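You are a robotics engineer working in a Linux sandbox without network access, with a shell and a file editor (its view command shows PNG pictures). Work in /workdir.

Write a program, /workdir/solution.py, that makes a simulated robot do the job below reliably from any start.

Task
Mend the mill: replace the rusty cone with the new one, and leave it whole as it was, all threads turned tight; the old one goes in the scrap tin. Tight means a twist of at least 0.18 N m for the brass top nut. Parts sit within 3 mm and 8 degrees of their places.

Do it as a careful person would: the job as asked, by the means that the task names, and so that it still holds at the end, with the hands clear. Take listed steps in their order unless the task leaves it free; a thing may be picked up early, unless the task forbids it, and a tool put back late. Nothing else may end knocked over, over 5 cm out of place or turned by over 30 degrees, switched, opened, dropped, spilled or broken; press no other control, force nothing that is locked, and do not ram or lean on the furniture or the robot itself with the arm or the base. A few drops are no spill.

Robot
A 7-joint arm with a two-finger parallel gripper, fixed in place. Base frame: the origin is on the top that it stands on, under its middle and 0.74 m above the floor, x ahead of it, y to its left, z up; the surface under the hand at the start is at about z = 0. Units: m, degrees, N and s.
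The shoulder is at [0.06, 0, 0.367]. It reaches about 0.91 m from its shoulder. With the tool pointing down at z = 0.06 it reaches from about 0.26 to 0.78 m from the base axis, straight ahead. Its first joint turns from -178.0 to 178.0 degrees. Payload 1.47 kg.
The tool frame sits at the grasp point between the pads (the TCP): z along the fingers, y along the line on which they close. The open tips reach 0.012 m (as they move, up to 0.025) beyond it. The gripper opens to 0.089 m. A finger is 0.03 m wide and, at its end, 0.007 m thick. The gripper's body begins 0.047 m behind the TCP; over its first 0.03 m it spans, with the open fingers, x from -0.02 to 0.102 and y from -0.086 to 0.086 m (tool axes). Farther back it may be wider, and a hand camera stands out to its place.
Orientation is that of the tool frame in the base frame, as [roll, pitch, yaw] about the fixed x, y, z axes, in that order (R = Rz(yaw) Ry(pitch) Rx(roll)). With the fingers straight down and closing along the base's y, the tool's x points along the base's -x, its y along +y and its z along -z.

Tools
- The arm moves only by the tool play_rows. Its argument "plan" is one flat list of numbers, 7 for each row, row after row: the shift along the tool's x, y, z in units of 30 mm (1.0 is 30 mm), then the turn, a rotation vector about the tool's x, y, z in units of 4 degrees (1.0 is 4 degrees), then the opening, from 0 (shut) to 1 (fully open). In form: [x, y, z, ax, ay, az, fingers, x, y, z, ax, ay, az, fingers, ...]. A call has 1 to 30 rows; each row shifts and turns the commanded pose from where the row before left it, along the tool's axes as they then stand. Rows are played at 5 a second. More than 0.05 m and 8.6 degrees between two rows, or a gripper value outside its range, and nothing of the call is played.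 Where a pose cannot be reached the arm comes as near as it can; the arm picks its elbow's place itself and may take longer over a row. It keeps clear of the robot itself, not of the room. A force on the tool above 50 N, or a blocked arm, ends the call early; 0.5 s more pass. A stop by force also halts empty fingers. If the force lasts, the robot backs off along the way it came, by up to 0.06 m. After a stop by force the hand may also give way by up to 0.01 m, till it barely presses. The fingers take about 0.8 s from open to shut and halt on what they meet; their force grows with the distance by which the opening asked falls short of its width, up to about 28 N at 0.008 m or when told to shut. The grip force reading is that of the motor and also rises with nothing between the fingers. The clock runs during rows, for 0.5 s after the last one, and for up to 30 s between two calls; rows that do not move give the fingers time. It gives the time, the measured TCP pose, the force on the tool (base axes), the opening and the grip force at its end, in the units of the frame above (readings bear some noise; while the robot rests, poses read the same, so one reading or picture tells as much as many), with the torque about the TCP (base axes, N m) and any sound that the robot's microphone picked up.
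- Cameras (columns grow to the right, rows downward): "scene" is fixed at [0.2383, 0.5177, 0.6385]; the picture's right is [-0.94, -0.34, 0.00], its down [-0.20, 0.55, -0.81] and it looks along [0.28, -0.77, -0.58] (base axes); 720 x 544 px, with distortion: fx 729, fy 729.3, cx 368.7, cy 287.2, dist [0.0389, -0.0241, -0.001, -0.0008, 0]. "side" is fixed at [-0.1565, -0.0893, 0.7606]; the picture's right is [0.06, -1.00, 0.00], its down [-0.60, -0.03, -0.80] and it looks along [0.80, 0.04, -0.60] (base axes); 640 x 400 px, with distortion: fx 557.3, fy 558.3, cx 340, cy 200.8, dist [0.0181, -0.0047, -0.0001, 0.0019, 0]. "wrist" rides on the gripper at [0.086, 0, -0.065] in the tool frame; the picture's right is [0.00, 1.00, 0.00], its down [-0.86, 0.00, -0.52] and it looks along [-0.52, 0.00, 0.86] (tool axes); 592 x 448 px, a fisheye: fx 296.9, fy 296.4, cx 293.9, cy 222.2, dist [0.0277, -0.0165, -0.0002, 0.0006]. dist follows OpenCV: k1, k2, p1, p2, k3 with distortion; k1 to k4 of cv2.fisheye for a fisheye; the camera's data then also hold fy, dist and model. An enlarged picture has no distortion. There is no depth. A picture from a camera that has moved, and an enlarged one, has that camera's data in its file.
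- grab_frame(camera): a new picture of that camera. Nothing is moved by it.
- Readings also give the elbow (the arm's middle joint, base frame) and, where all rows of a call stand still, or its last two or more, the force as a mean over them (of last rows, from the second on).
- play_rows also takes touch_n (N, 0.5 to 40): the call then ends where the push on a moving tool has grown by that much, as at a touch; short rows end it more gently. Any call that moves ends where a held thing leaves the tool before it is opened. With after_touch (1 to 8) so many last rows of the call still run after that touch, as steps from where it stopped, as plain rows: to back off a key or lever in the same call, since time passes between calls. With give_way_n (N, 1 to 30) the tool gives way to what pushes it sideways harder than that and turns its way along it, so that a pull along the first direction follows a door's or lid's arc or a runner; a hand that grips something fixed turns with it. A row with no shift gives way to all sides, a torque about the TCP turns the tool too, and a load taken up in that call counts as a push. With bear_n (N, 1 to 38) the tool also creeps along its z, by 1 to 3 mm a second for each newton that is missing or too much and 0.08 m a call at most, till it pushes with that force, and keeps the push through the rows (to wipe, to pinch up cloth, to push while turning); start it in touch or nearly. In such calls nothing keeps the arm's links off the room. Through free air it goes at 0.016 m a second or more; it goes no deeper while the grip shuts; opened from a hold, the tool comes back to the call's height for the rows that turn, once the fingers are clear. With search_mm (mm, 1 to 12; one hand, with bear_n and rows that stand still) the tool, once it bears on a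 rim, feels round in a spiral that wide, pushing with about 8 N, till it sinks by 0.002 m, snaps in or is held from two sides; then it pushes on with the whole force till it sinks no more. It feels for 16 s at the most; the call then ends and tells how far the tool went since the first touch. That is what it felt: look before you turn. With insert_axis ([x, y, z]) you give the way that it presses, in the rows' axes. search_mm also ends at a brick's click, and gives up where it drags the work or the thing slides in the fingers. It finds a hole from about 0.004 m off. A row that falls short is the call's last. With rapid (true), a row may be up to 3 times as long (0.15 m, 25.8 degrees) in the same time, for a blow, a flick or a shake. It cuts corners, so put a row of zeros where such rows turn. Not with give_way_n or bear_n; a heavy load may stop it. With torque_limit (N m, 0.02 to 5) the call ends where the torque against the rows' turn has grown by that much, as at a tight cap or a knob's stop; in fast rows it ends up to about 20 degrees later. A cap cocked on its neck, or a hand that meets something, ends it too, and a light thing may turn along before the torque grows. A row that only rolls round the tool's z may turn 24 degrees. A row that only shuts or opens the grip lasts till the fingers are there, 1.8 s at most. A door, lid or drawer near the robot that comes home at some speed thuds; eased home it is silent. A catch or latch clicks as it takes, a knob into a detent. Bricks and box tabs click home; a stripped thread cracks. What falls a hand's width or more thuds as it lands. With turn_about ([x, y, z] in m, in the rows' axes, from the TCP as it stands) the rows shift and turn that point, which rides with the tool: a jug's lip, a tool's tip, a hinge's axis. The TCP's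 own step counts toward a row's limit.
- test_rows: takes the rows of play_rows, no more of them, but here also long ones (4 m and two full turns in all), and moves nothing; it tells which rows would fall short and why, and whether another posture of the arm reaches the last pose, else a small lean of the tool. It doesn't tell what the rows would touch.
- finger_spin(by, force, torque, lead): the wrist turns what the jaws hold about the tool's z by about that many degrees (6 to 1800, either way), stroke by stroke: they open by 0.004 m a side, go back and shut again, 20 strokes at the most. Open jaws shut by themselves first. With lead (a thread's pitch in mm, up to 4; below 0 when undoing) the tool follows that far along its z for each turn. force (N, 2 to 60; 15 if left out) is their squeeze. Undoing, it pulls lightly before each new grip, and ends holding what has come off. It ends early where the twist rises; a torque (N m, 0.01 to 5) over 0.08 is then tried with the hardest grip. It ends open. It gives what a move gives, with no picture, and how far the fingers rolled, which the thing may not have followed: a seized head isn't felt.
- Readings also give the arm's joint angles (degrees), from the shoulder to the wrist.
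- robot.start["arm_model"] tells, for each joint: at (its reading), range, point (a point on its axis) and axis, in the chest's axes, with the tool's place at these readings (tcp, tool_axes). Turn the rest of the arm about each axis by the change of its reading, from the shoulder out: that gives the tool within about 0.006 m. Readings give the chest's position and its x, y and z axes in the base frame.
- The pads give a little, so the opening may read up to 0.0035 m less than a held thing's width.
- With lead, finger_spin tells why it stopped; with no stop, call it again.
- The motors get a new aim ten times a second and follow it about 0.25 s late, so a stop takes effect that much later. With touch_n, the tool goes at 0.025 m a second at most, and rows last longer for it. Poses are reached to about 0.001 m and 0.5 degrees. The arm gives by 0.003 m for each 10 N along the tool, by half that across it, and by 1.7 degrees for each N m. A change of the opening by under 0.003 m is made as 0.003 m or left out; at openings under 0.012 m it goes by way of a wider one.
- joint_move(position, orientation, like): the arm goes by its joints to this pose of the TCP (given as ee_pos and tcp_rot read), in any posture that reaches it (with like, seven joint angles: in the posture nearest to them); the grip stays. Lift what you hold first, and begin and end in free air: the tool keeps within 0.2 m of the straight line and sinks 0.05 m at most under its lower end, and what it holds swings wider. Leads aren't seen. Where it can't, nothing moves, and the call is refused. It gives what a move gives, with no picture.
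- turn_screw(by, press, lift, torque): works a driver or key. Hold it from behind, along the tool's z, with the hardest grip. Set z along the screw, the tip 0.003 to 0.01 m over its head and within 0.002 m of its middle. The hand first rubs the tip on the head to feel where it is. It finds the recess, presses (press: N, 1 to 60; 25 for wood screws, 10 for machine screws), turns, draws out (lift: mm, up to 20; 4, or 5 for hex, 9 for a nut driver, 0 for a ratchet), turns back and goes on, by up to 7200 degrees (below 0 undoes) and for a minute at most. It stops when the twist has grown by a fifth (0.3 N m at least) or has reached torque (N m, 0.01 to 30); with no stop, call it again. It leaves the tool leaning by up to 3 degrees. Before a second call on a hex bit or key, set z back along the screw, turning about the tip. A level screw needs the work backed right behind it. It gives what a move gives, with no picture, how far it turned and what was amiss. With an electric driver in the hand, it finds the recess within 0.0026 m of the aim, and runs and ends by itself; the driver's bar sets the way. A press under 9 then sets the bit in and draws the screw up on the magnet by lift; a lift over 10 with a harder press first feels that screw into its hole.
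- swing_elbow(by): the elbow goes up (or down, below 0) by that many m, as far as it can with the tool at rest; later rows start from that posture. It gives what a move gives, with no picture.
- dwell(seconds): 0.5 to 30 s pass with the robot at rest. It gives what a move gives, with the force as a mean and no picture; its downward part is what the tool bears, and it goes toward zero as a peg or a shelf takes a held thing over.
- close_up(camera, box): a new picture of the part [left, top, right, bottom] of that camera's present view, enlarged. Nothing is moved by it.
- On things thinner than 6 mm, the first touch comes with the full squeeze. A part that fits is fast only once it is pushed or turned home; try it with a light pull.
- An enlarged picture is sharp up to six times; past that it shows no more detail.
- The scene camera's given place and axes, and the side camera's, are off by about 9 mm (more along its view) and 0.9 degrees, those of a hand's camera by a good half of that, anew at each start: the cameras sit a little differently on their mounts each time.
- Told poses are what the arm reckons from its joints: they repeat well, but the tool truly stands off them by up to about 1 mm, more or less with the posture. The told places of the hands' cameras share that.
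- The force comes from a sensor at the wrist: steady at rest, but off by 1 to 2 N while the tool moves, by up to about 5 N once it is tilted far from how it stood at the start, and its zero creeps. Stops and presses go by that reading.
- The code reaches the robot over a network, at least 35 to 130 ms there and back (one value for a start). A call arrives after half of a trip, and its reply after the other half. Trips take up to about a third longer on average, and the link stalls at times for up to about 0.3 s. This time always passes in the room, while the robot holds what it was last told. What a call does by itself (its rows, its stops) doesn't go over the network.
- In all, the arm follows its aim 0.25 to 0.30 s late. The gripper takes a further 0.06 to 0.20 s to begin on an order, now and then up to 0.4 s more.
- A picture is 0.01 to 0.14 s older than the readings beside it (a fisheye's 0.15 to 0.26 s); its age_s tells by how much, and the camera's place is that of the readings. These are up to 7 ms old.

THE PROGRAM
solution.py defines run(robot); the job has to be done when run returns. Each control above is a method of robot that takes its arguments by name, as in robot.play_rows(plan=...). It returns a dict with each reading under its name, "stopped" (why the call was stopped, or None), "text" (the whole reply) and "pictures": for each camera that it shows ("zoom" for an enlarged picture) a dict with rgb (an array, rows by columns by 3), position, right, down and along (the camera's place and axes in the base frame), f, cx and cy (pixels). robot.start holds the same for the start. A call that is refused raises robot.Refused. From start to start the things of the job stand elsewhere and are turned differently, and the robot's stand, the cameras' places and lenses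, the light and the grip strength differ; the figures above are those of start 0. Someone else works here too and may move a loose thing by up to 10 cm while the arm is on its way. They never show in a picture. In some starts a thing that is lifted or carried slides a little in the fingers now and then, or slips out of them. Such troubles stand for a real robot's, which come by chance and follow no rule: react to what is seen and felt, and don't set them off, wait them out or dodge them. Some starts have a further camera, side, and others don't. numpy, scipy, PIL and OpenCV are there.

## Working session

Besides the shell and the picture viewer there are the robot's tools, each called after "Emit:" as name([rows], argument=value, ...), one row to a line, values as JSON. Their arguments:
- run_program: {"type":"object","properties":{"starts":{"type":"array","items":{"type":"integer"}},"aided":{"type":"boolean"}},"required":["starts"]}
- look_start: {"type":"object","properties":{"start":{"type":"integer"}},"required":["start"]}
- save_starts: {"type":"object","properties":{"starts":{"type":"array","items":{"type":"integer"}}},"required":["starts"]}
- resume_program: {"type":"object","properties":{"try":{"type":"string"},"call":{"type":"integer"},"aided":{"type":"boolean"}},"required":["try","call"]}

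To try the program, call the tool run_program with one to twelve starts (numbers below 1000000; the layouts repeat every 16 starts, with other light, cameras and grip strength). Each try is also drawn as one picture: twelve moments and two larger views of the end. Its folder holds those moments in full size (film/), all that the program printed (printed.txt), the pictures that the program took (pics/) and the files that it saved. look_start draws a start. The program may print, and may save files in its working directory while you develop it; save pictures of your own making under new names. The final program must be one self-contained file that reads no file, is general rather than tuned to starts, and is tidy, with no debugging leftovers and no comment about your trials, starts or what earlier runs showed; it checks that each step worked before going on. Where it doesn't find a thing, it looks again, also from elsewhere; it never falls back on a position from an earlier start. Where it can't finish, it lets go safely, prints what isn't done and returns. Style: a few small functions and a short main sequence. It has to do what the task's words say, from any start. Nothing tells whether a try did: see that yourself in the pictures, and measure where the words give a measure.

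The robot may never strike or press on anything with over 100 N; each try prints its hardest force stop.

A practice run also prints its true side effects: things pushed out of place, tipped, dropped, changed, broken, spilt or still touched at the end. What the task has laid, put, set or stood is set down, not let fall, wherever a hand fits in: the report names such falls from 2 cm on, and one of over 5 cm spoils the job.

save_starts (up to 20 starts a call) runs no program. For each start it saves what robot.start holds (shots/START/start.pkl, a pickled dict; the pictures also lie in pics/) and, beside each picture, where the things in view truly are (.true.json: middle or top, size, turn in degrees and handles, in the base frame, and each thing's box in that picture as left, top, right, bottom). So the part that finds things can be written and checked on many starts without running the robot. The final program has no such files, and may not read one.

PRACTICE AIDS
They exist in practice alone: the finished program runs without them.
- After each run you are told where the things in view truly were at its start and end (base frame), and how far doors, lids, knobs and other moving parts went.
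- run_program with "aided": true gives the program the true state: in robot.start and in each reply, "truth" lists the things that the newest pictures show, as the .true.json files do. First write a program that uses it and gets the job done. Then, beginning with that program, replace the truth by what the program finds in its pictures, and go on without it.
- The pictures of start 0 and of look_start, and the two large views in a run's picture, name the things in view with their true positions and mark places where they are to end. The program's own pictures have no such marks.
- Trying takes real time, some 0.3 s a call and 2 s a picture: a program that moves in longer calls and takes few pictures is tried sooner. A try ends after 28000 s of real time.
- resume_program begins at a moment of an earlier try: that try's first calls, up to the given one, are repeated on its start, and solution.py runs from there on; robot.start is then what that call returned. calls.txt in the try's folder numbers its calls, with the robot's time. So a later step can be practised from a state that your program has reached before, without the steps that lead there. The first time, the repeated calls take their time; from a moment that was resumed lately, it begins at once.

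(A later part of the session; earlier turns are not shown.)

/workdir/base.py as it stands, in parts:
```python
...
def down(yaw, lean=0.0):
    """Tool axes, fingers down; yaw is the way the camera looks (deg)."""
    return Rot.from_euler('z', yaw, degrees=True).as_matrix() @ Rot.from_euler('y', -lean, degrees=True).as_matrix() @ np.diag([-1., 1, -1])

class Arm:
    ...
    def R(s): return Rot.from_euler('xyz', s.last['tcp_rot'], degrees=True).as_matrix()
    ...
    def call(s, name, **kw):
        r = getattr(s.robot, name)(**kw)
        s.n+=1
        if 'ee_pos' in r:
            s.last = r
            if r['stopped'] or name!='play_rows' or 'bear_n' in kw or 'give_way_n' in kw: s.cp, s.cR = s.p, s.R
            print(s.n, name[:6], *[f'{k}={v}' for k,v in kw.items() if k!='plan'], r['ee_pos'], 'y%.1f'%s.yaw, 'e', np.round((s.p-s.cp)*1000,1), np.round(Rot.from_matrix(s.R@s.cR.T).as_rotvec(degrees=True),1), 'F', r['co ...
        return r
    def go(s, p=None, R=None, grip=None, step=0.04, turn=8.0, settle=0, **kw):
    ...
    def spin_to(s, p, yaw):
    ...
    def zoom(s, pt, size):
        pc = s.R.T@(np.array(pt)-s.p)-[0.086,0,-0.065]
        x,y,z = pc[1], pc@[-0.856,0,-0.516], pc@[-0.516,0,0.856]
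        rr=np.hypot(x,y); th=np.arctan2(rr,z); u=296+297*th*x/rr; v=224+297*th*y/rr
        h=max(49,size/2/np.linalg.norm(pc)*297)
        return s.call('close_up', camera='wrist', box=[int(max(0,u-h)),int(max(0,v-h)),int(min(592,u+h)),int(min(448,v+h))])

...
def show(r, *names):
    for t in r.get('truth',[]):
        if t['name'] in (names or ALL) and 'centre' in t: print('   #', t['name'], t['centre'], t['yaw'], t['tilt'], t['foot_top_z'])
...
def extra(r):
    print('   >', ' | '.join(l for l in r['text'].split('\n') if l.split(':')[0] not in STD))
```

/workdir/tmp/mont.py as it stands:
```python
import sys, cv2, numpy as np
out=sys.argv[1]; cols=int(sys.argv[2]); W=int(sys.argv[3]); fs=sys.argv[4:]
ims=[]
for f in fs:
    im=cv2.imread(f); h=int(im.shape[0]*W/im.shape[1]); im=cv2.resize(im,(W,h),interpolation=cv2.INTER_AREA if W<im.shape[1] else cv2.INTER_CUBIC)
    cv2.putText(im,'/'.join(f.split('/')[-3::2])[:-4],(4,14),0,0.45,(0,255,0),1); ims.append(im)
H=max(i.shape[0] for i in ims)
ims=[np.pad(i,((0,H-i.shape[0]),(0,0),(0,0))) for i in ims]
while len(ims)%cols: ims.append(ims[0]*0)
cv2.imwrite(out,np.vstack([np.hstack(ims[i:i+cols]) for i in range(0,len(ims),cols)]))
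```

View /workdir/tmp/a.png

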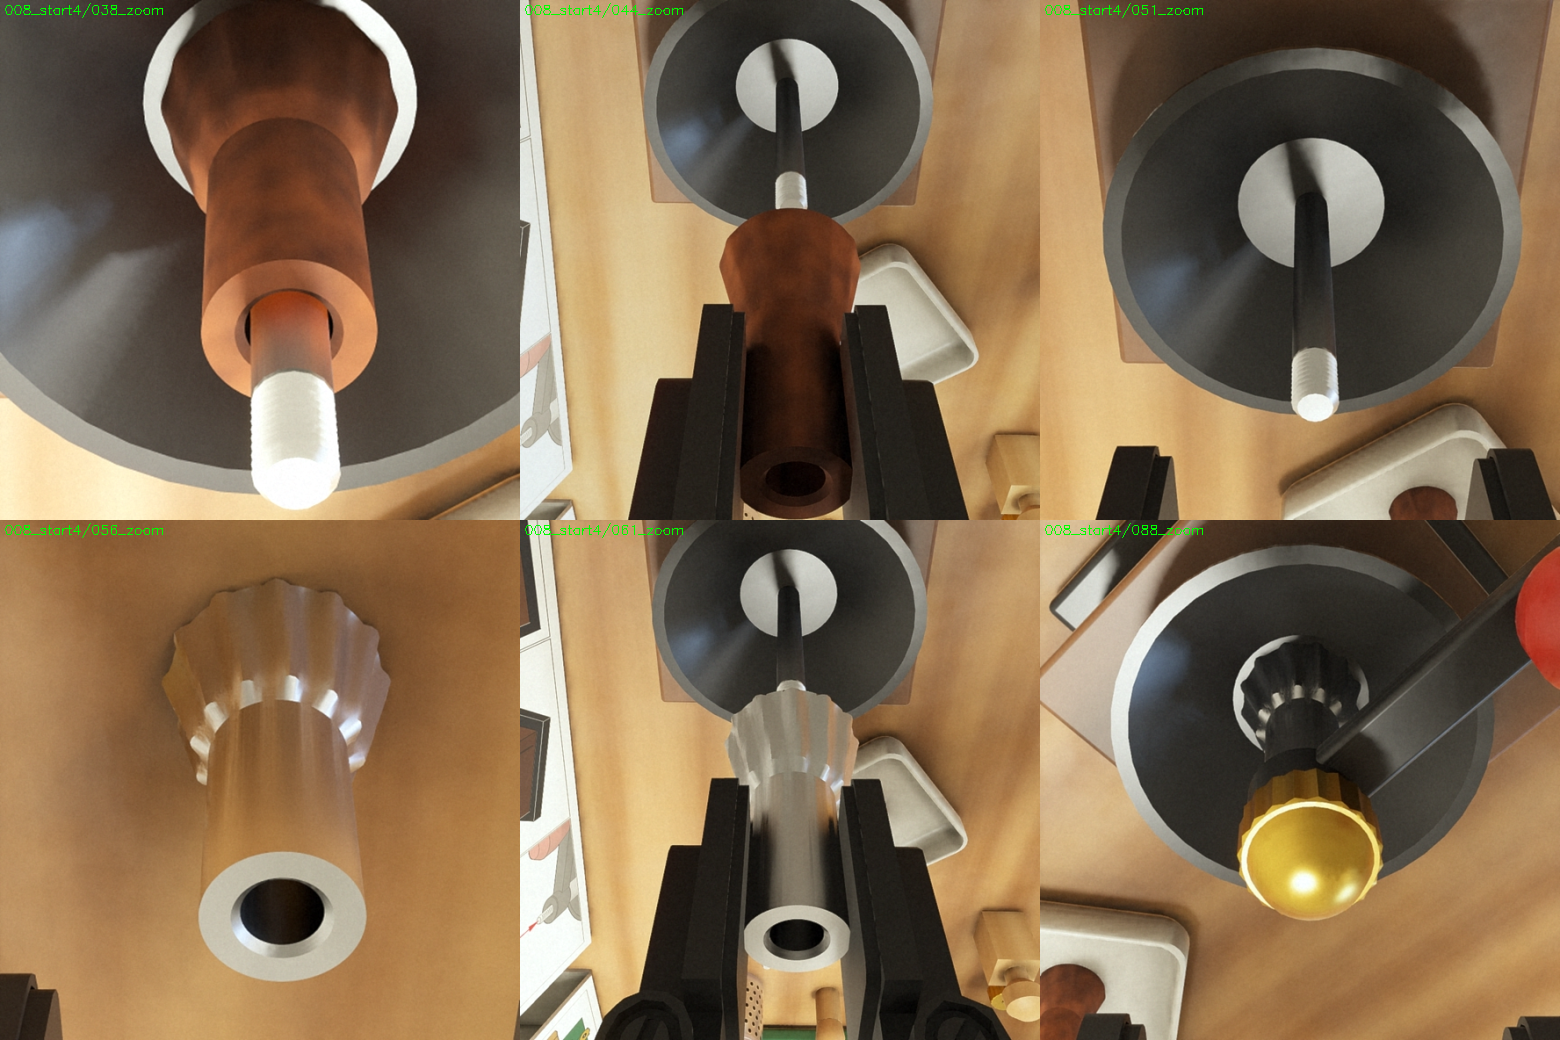

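```bash
cd /workdir
cat > tmp/cam.py <<'E'
import numpy as np, cv2, json, pickle, glob
def load(png):
    p=json.load(open(png[:-4]+'.json')); p={k:(np.array(v) if isinstance(v,list) else v) for k,v in p.items()}
    p['rgb']=cv2.imread(png)[:,:,::-1].copy(); return p
def project(p, P):
    d=P-p['position']; x,y,z=d@p['right'],d@p['down'],d@p['along']
    if p.get('model')=='fisheye':
        r=np.hypot(x,y)+1e-12; t=np.arctan2(r,z); k=p['dist']; s=t*(1+k[0]*t**2+k[1]*t**4+k[2]*t**6+k[3]*t**8)/r; x,y=x*s,y*s
    else:
        x,y=x/z,y/z
        if 'dist' in p:
            k=p['dist']; r2=np.minimum(x*x+y*y,1); s=1+k[0]*r2+k[1]*r2*r2; x,y=x*s,y*s
    return np.stack([p['f']*x+p['cx'],p.get('fy',p['f'])*y+p['cy']],-1)
def ortho(p,z,x0,x1,y0,y1,res):
    X,Y=np.meshgrid(np.arange(x0,x1,res),np.arange(y1,y0,-res))
    uv=project(p,np.stack([X,Y,X*0+z],-1)).astype(np.float32)
    return cv2.remap(p['rgb'],uv[...,0],uv[...,1],cv2.INTER_LINEAR)
E
cd tmp; python3 -c "
from cam import *
ims=[]
for s,c in [(4,'wrist'),(9,'wrist'),(3,'scene')]:
    p=load(f'../shots/{s}/pics/000_{c}.png'); o=ortho(p,0,-0.4,0.9,-1.0,0.4,0.002)[:,:,::-1].copy()
    for x in np.arange(-0.4,0.9,0.1): cv2.line(o,(int((x+.4)/.002),0),(int((x+.4)/.002),10),(0,255,0)); cv2.putText(o,'%.1f'%x,(int((x+.4)/.002),22),0,.35,(0,255,0))
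    for y in np.arange(-1,0.4,0.1): cv2.line(o,(0,int((.4-y)/.002)),(10,int((.4-y)/.002)),(0,255,0)); cv2.putText(o,'%.1f'%y,(12,int((.4-y)/.002)),0,.35,(0,255,0))
    ims.append(o)
cv2.imwrite('a.png',np.hstack(ims))"
```

```text
(no output)
```

View /workdir/tmp/a.png

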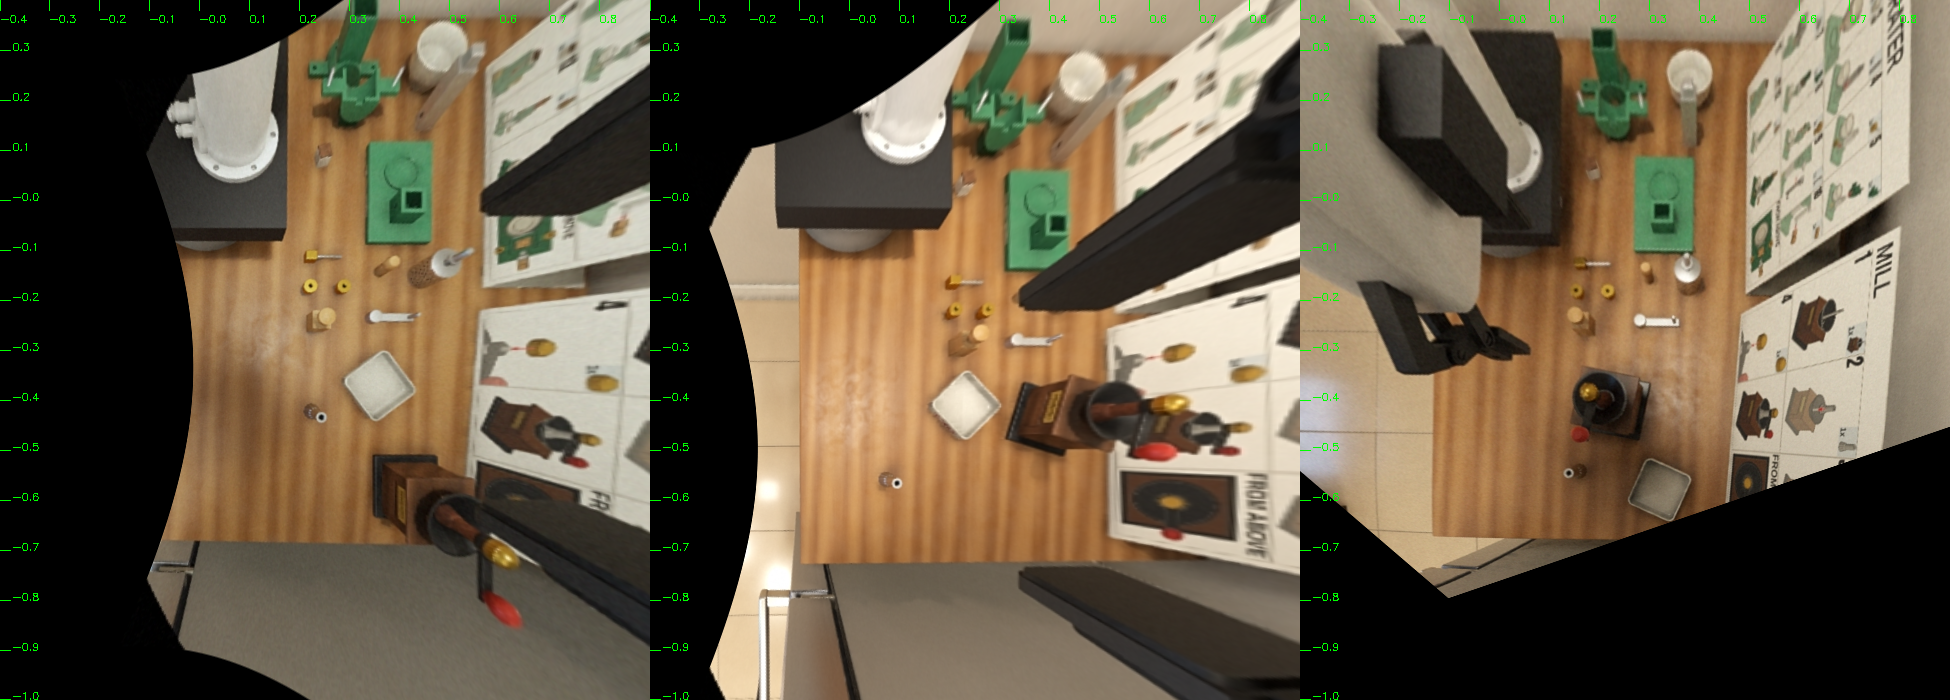

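```bash
cd /workdir; cat base.py > solution.py; cat >> solution.py <<'E'

def run(robot):
    a = Arm(robot)
    for yaw,z in [(90,0.2),(135,0.2),(180,0.2),(225,0.2),(265,0.2),(0,0.2),(45,0.2),(-45,0.2)]:
        a.spin_to([0.12,-0.55,z],yaw)
        a.go(grip=0.045)
        a.go([0.12,-0.60,z])
        r=a.go([0.12,-0.74,z],touch_n=3)
        print('YAW',yaw,r['ee_pos'],r['contact_force'],r['wrist_torque'],r['stopped'])
        a.go([0.12,-0.55,z])
    r=a.call('joint_move',position=[0.45,-0.1,0.36],orientation=[180,0,180+12],like=[-15,-20,0,120,0,75,155]); print(r['text'])
E
```

```text
(no output)
```

Emit:
run_program(starts=[4])

```text
start 4: the program ran to its end; ended at 92 s after 42 calls; force stops 3, the hardest at 155 N; side effects: none; picture: runs/009_start4/film.png
truly, at the start (base frame, m): pimento mill middle [0.39, -0.564, 0.081], turned -89.0 degrees; new cone middle [0.211, -0.423, 0.026], turned -178.0 degrees; mill crank middle [0.39, -0.597, 0.155], turned -89.0 degrees; brass top nut middle [0.39, -0.564, 0.161], turned -89.0 degrees; rusty cone middle [0.39, -0.564, 0.112], turned -89.0 degrees; scrap tin top [0.331, -0.371, 0.004], turned 127.0 degrees; wooden pusher middle [0.215, -0.252, 0.035], turned -90.0 degrees; thumb nut middle [0.2, -0.186, 0.012], turned -90.0 degrees; thumb nut middle [0.262, -0.186, 0.012], turned -90.0 degrees; scrap tin middle [0.331, -0.371, 0.011], turned 127.0 degrees; lock pin middle [0.229, -0.125, 0.009], turned -90.0 degrees; grater crank middle [0.358, -0.24, 0.016], turned 0.0 degrees; crank grip middle [0.34, -0.15, 0.023], turned -90.0 degrees
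truly, at the end (base frame, m): pimento mill middle [0.39, -0.564, 0.081], turned -89.0 degrees; new cone middle [0.211, -0.423, 0.026], turned -178.0 degrees; mill crank middle [0.39, -0.597, 0.155], turned -89.0 degrees; brass top nut middle [0.39, -0.564, 0.161], turned -89.0 degrees; rusty cone middle [0.39, -0.564, 0.112], turned -89.0 degrees; scrap tin top [0.331, -0.371, 0.004], turned 127.0 degrees; grater drum middle [0.42, -0.158, 0.046], turned -90.0 degrees; coconut grater leaflet middle [0.634, 0.03, 0.133], turned -90.0 degrees; crank grip middle [0.34, -0.15, 0.023], turned -90.0 degrees; green grater base middle [0.37, -0.005, 0.023], turned -90.0 degrees; grater crank middle [0.358, -0.24, 0.016], turned 0.0 degrees; thumb nut middle [0.262, -0.186, 0.012], turned -90.0 degrees; lock pin middle [0.229, -0.125, 0.009], turned -90.0 degrees; wooden pusher middle [0.215, -0.252, 0.035], turned -90.0 degrees; thumb nut middle [0.2, -0.186, 0.012], turned -90.0 degrees; coconut chunk middle [0.225, 0.065, 0.012], turned -78.0 degrees
truly, parts that move: left fridge door turns from 0 (shut) to 112 (open) degrees: 0 at the start, 0 to 0 on the way, 0 at the end
-0.01 w 0.0455 0.0 j7 44.3 
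33 play_r [0.1176, -0.552, 0.207] y45.6 e [-2.4 -2.   7. ] [1.3 0.1 0.6] F [0.2, 0.4, -0.1] Tz 0.0 w 0.0455 0.0 j7 44.5 
34 play_r [0.1187, -0.6024, 0.206] y45.6 e [-1.3 -2.4  6. ] [1.6 0.1 0.6] F [-0.2, 0.2, -0.1] Tz 0.0 w 0.0455 0.0 j7 44.4 
35 play_r touch_n=3 [0.1186, -0.6778, 0.2047] y45.4 e [0. 0. 0.] [0. 0. 0.] F [-0.4, 3.3, 1.4] Tz -0.26 w 0.0452 0.0 j7 44.8 stopped in row 3: the force on the tool changed by as much as was asked; the commanded pose now lies on the row's line, as far along as the tool got
YAW 45 [0.1186, -0.6778, 0.2047] [-0.4, 3.3, 1.4] [-0.45, 0.09, -0.26] stopped in row 3: the force on the tool changed by as much as was asked; the commanded pose now lies on the row's line, as far along as the tool got
36 play_r [0.12, -0.5488, 0.1999] y45.6 e [ 0.   1.2 -0.1] [ 0.4 -0.1  0.2] F [0.2, -0.1, 0.0] Tz 0.0 w 0.0455 0.0 j7 44.8 
37 play_r [0.1204, -0.5486, 0.2001] y-44.9 e [0.4 1.4 0.1] [ 0.3 -0.1  0.1] F [0.0, 0.0, -0.1] Tz 0.01 w 0.0455 0.1 j7 129.0 
38 play_r [0.1203, -0.5486, 0.2001] y-44.8 e [0.3 1.4 0.1] [ 0.4 -0.2  0.2] F [0.0, 0.1, -0.1] Tz 0.01 w 0.0455 0.0 j7 128.9 
39 play_r [0.12, -0.5994, 0.1995] y-44.8 e [ 0.   0.6 -0.5] [ 0.4 -0.1  0.2] F [-0.3, 0.1, -0.1] Tz 0.01 w 0.0455 0.0 j7 127.7 
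40 play_r touch_n=3 [0.1293, -0.7155, 0.2071] y-48.2 e [0. 0. 0.] [0. 0. 0.] F [3.1, 2.1, 1.8] Tz -0.03 w 0.0452 0.0 j7 135.1 stopped in row 4: the force on the tool passed its limit at 98 N (the readings are from after the stop); the commanded pose is now the measured one
YAW -45 [0.1293, -0.7155, 0.2071] [3.1, 2.1, 1.8] [-0.17, 0.39, -0.03] stopped in row 4: the force on the tool passed its limit at 98 N (the readings are from after the stop); the commanded pose is now the measured one
41 play_r [0.1067, -0.5411, 0.2031] y-46.3 e [-13.3   8.9   3.1] [3.6 0.4 1.9] F [0.2, 0.4, -0.5] Tz 0.01 w 0.0455 0.1 j7 128.6 
42 joint_ position=[0.45, -0.1, 0.36] orientation=[180, 0, 192] like=[-15, -20, 0, 120, 0, 75, 155] [0.4502, -0.1005, 0.3593] y12.0 e [0. 0. 0.] [0. 0. 0.] F [0.0, 0.0, 0.0] Tz 0.0 w 0.0455 0.1 j7 153.3 
clock: 92.3
ee_pos: [0.4502, -0.1005, 0.3593]
tcp_rot: [179.9, 0.1, -168.0]
contact_force: [0.0, 0.0, 0.0]
wrist_torque: [-0.01, 0.01, 0.0]
grip_width: 0.0455
grasp_force: 0.1
joint angles: [-15.0, -13.9, 0.4, 126.2, 0.3, 67.7, 153.3]
elbow: [0.041, 0.005, 0.6639]
chest position: [-0.0, -0.0, 0.3668]
chest axes: [[1.0, 0.0, 0.0], [0.0, 1.0, 0.0], [0.0, 0.0, 1.0]]
stops so far: 3, the hardest at 155 N
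```

```bash
cd /workdir; grep YAW runs/009*/printed.txt | cut -c1-120
```

```text
YAW 90 [0.1208, -0.6576, 0.201] [-0.2, 0.9, 0.7] [-0.12, -0.02, -0.02] stopped in row 2: the force on the tool changed b
YAW 135 [0.1203, -0.6777, 0.1975] [-0.6, 0.3, -0.3] [-0.05, -0.08, 0.0] stopped in row 3: the force on the tool changed 
YAW 180 [0.1195, -0.6938, 0.2017] [-0.1, 2.3, -0.1] [-0.14, 0.0, -0.01] stopped in row 3: the force on the tool changed 
YAW 225 [0.1144, -0.718, 0.2043] [-0.8, 1.4, 0.9] [-0.12, -0.05, 0.01] stopped in row 4: the force on the tool passed it
YAW 265 [0.0974, -0.7107, 0.2091] [-15.5, 31.2, -11.3] [-1.92, -1.21, -0.7] stopped in row 4: the force on the tool pass
YAW 0 [0.1522, -0.6943, 0.1801] [0.8, 16.0, 0.8] [-0.91, 0.01, 0.12] stopped in row 4: the force on the tool changed by 
YAW 45 [0.1186, -0.6778, 0.2047] [-0.4, 3.3, 1.4] [-0.45, 0.09, -0.26] stopped in row 3: the force on the tool changed b
YAW -45 [0.1293, -0.7155, 0.2071] [3.1, 2.1, 1.8] [-0.17, 0.39, -0.03] stopped in row 4: the force on the tool passed it
```

```bash
cd /workdir
cat > aided_main.py <<'E'

import json
LOG=[]
def snap(a, tag, pt=None, size=None):
    r = a.call('grab_frame', camera='wrist') if pt is None else a.zoom(pt,size)
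    pic = list(r['pictures'].values())[0]
    LOG.append(dict(tag=tag, pic=pic, p=a.p, R=a.R, w=a.last['grip_width'], truth=r['truth']))
    pickle.dump(LOG, open('log.pkl','wb'))
    return r
KNOWN={}
def upd(r):
    for t in r.get('truth',[]):
        if 'centre' in t: KNOWN[t['name']]=t
    return r
def pos(n): return np.array(KNOWN[n]['centre'])
def hub():
    t=KNOWN['mill crank']; y=np.radians(t['yaw']); return np.array(t['centre'][:2])-0.033*np.array([np.cos(y),np.sin(y)])
class Drop(Exception): pass
def carry(a, name, p, **kw):
    r=upd(a.go(p, **kw))
    print('   REL', name, np.round(a.R.T@(pos(name)-a.p)*1000), KNOWN[name]['tilt'], 't', r['clock'])
    if r['stopped'] and 'left' in r['stopped']:
        extra(r); upd(a.call('dwell',seconds=2)); print('DROP', name, KNOWN[name], a.p); snap(a,'drop'); raise Drop
    return r
def job(a):
    robot=a.robot; upd(robot.start)
    N='brass top nut'; C='mill crank'; O='rusty cone'; W='new cone'; T='scrap tin'
    azs=[-90,-60,-30,0]
    if np.degrees(np.arctan2(a.p[1],a.p[0]))>-45: azs=azs[::-1]
    for i,az in enumerate(azs):
        p=[0.5*np.cos(np.radians(az)),0.5*np.sin(np.radians(az)),0.36]
        if i==0:
            a.call('joint_move',position=[float(v) for v in p],orientation=[180,0,180+az+25],like=[az,-10,0,120,0,70,155]); a.go(grip=0.089)
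        else: a.go(p,down(az+25),settle=1)
        upd(snap(a,'survey'))
    m=pos(O)[:2]; cy=KNOWN[C]['yaw']+180; az=np.degrees(np.arctan2(m[1],m[0]))
    rot=Rot.from_euler('z',KNOWN['wooden pusher']['yaw']+90,degrees=True).as_matrix()[:2,:2]
    for n,z,size in [(W,0.19,0.07),(T,0.22,0.16)]:
        for k in range(2):
            c=pos(n); a.spin_to([*c[:2],0.25],np.degrees(np.arctan2(c[1],c[0]))+25); a.go([*c[:2],z],settle=1)
            upd(snap(a,'hover '+n)); upd(snap(a,'zoom '+n,[*c[:2],2*c[2]],size)); a.go([*c[:2],0.25])
            if np.linalg.norm(pos(n)-c)<0.003: break
            print('MOVED',n,c,pos(n))
    for d in (30,120,210):
        a.spin_to([*m,0.25],az+d); a.go(settle=1,grip=0.089)
        if d==30: upd(snap(a,'hover mill'))
        upd(snap(a,'zoom mill',[*m,0.125],0.125))
    if np.linalg.norm(pos(O)[:2]-m)>0.002: print('MOVED mill',m,pos(O))
    m=pos(O)[:2]; cy=KNOWN[C]['yaw']+180
    cands=[rot@[x,y] for x in np.arange(0,0.4,0.02) for y in np.arange(-0.61,-0.39,0.02)]
    obs=[(m,0.17),(pos(T)[:2],0.13),(pos(W)[:2],0.11),(pos('wooden pusher')[:2],0.12),(pos('grater crank')[:2],0.12)]
    def spot():
        p=max(cands,key=lambda c:min(0,min(np.linalg.norm(c-o)-r for o,r in obs))*10-np.linalg.norm(c-m)); obs.append((p,0.12)); return p
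    Q=spot(); P=spot()
    a.spin_to([*m,0.23],cy); a.go(grip=0.045,settle=1); snap(a,'zoom mill low',[*m,0.13],0.11)
    a.go([*m,0.174],settle=2)
    for i in range(6):
        r=upd(a.call('finger_spin', by=-900, force=30, lead=-0.3)); extra(r); show(r,N,C)
        if r['grasp_force']>3: break
    a.grip=0
    carry(a,N,[*m,0.215],R=down(a.yaw)); snap(a,'held nut',a.p+[0,0,-0.02],0.06)
    carry(a,N,[*P,0.215]); carry(a,N,[*P,0.045]); carry(a,N,[*P,0.01],touch_n=3); upd(a.go(grip=0.045)); show(a.last,N)
    a.go([*P,0.22]); a.spin_to([*m,0.22],cy); upd(snap(a,'mill crank',[*m,0.13],0.11)); m=pos(O)[:2]
    a.go([*m,0.158],settle=2); a.go(grip=0)
    carry(a,C,[*m,0.20],step=0.01); snap(a,'held crank',a.p+[0,0,-0.02],0.06)
    carry(a,C,[*Q,0.21]); carry(a,C,[*Q,0.05]); carry(a,C,[*Q,0.01],touch_n=3); upd(a.go(grip=0.045)); show(a.last,C)
    a.go([*Q,0.22]); a.go([*m,0.22],settle=1); upd(snap(a,'mill old',[*m,0.13],0.11))
    a.go([*m,0.137],grip=0.04,settle=2); a.go(grip=0)
    carry(a,O,[*m,0.16],step=0.01); carry(a,O,[*m,0.24]); snap(a,'held old',a.p+[0,0,-0.02],0.08)
    t=pos(T)[:2]; carry(a,O,[*t,0.24]); upd(snap(a,'tin held')); t=pos(T)[:2]
    carry(a,O,[*t,0.08]); carry(a,O,[*t,0.03],touch_n=3); upd(a.go(grip=0.04)); show(a.last,O); a.go([*t,0.22])
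    def pick(n,z,top,w):
        get=(lambda: hub()) if n==C else (lambda: pos(n)[:2])
        for k in range(2):
            c=get(); a.go([*c,0.22],grip=w); a.go([*c,top+0.06],settle=1); upd(snap(a,'near '+n,[*c,top],0.06))
            if np.linalg.norm(get()-c)<0.003: break
            print('MOVED',n,c,get()); a.go([*c,0.22])
        a.go([*c,z],settle=2); a.go(grip=0); return c
    c=pick(W,0.051,0.052,0.04); carry(a,W,[*c,0.24]); carry(a,W,[*m,0.24],settle=1)
    upd(snap(a,'held new',a.p+[0,0,-0.02],0.08)); upd(snap(a,'mill held new',[*m,0.12],0.11))
    def insert(n,z,get):
        off=get()-a.p[:2]; m=pos('pimento mill')[:2]
        carry(a,n,[*(m-off),a.cp[2]],settle=1); r=carry(a,n,[*(m-off),z-0.02],touch_n=6)
        r=upd(a.go(settle=4,bear_n=8,search_mm=3)); extra(r); show(r,n)
    insert(W,0.137,lambda:pos(W)[:2]); upd(a.go(grip=0.04)); show(a.last,W); a.go([*m,0.22]); snap(a,'mill new',[*m,0.13],0.11)
    c=pick(C,0.025,0.013,0.045); carry(a,C,[*c,0.21]); carry(a,C,[*m,0.21],settle=1)
    upd(snap(a,'held crank',a.p+[0,0,-0.02],0.06)); upd(snap(a,'mill held crank',[*m,0.12],0.11))
    insert(C,0.16,hub); upd(a.go(grip=0.045)); show(a.last,C); a.go([*m,0.22]); snap(a,'mill crank',[*m,0.13],0.11)
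    c=pick(N,0.025,0.02,0.045); carry(a,N,[*c,0.21]); carry(a,N,[*m,0.21],settle=1)
    upd(snap(a,'held nut',a.p+[0,0,-0.02],0.06)); upd(snap(a,'mill held nut',[*m,0.12],0.11))
    insert(N,0.18,lambda:pos(N)[:2])
    for i in range(6):
        r = a.call('finger_spin', by=900, force=30, lead=1.25, torque=0.3); extra(r); show(r,N,C)
        if r['stopped']: break
    show(a.go(a.p+[0,0,0.06],grip=0.045)); snap(a,'mill end',[*m,0.13],0.11)
    print('END')
def run(robot):
    try: job(Arm(robot))
    except Drop: pass
E
cat base.py aided_main.py > solution.py
```

```text
(no output)
```

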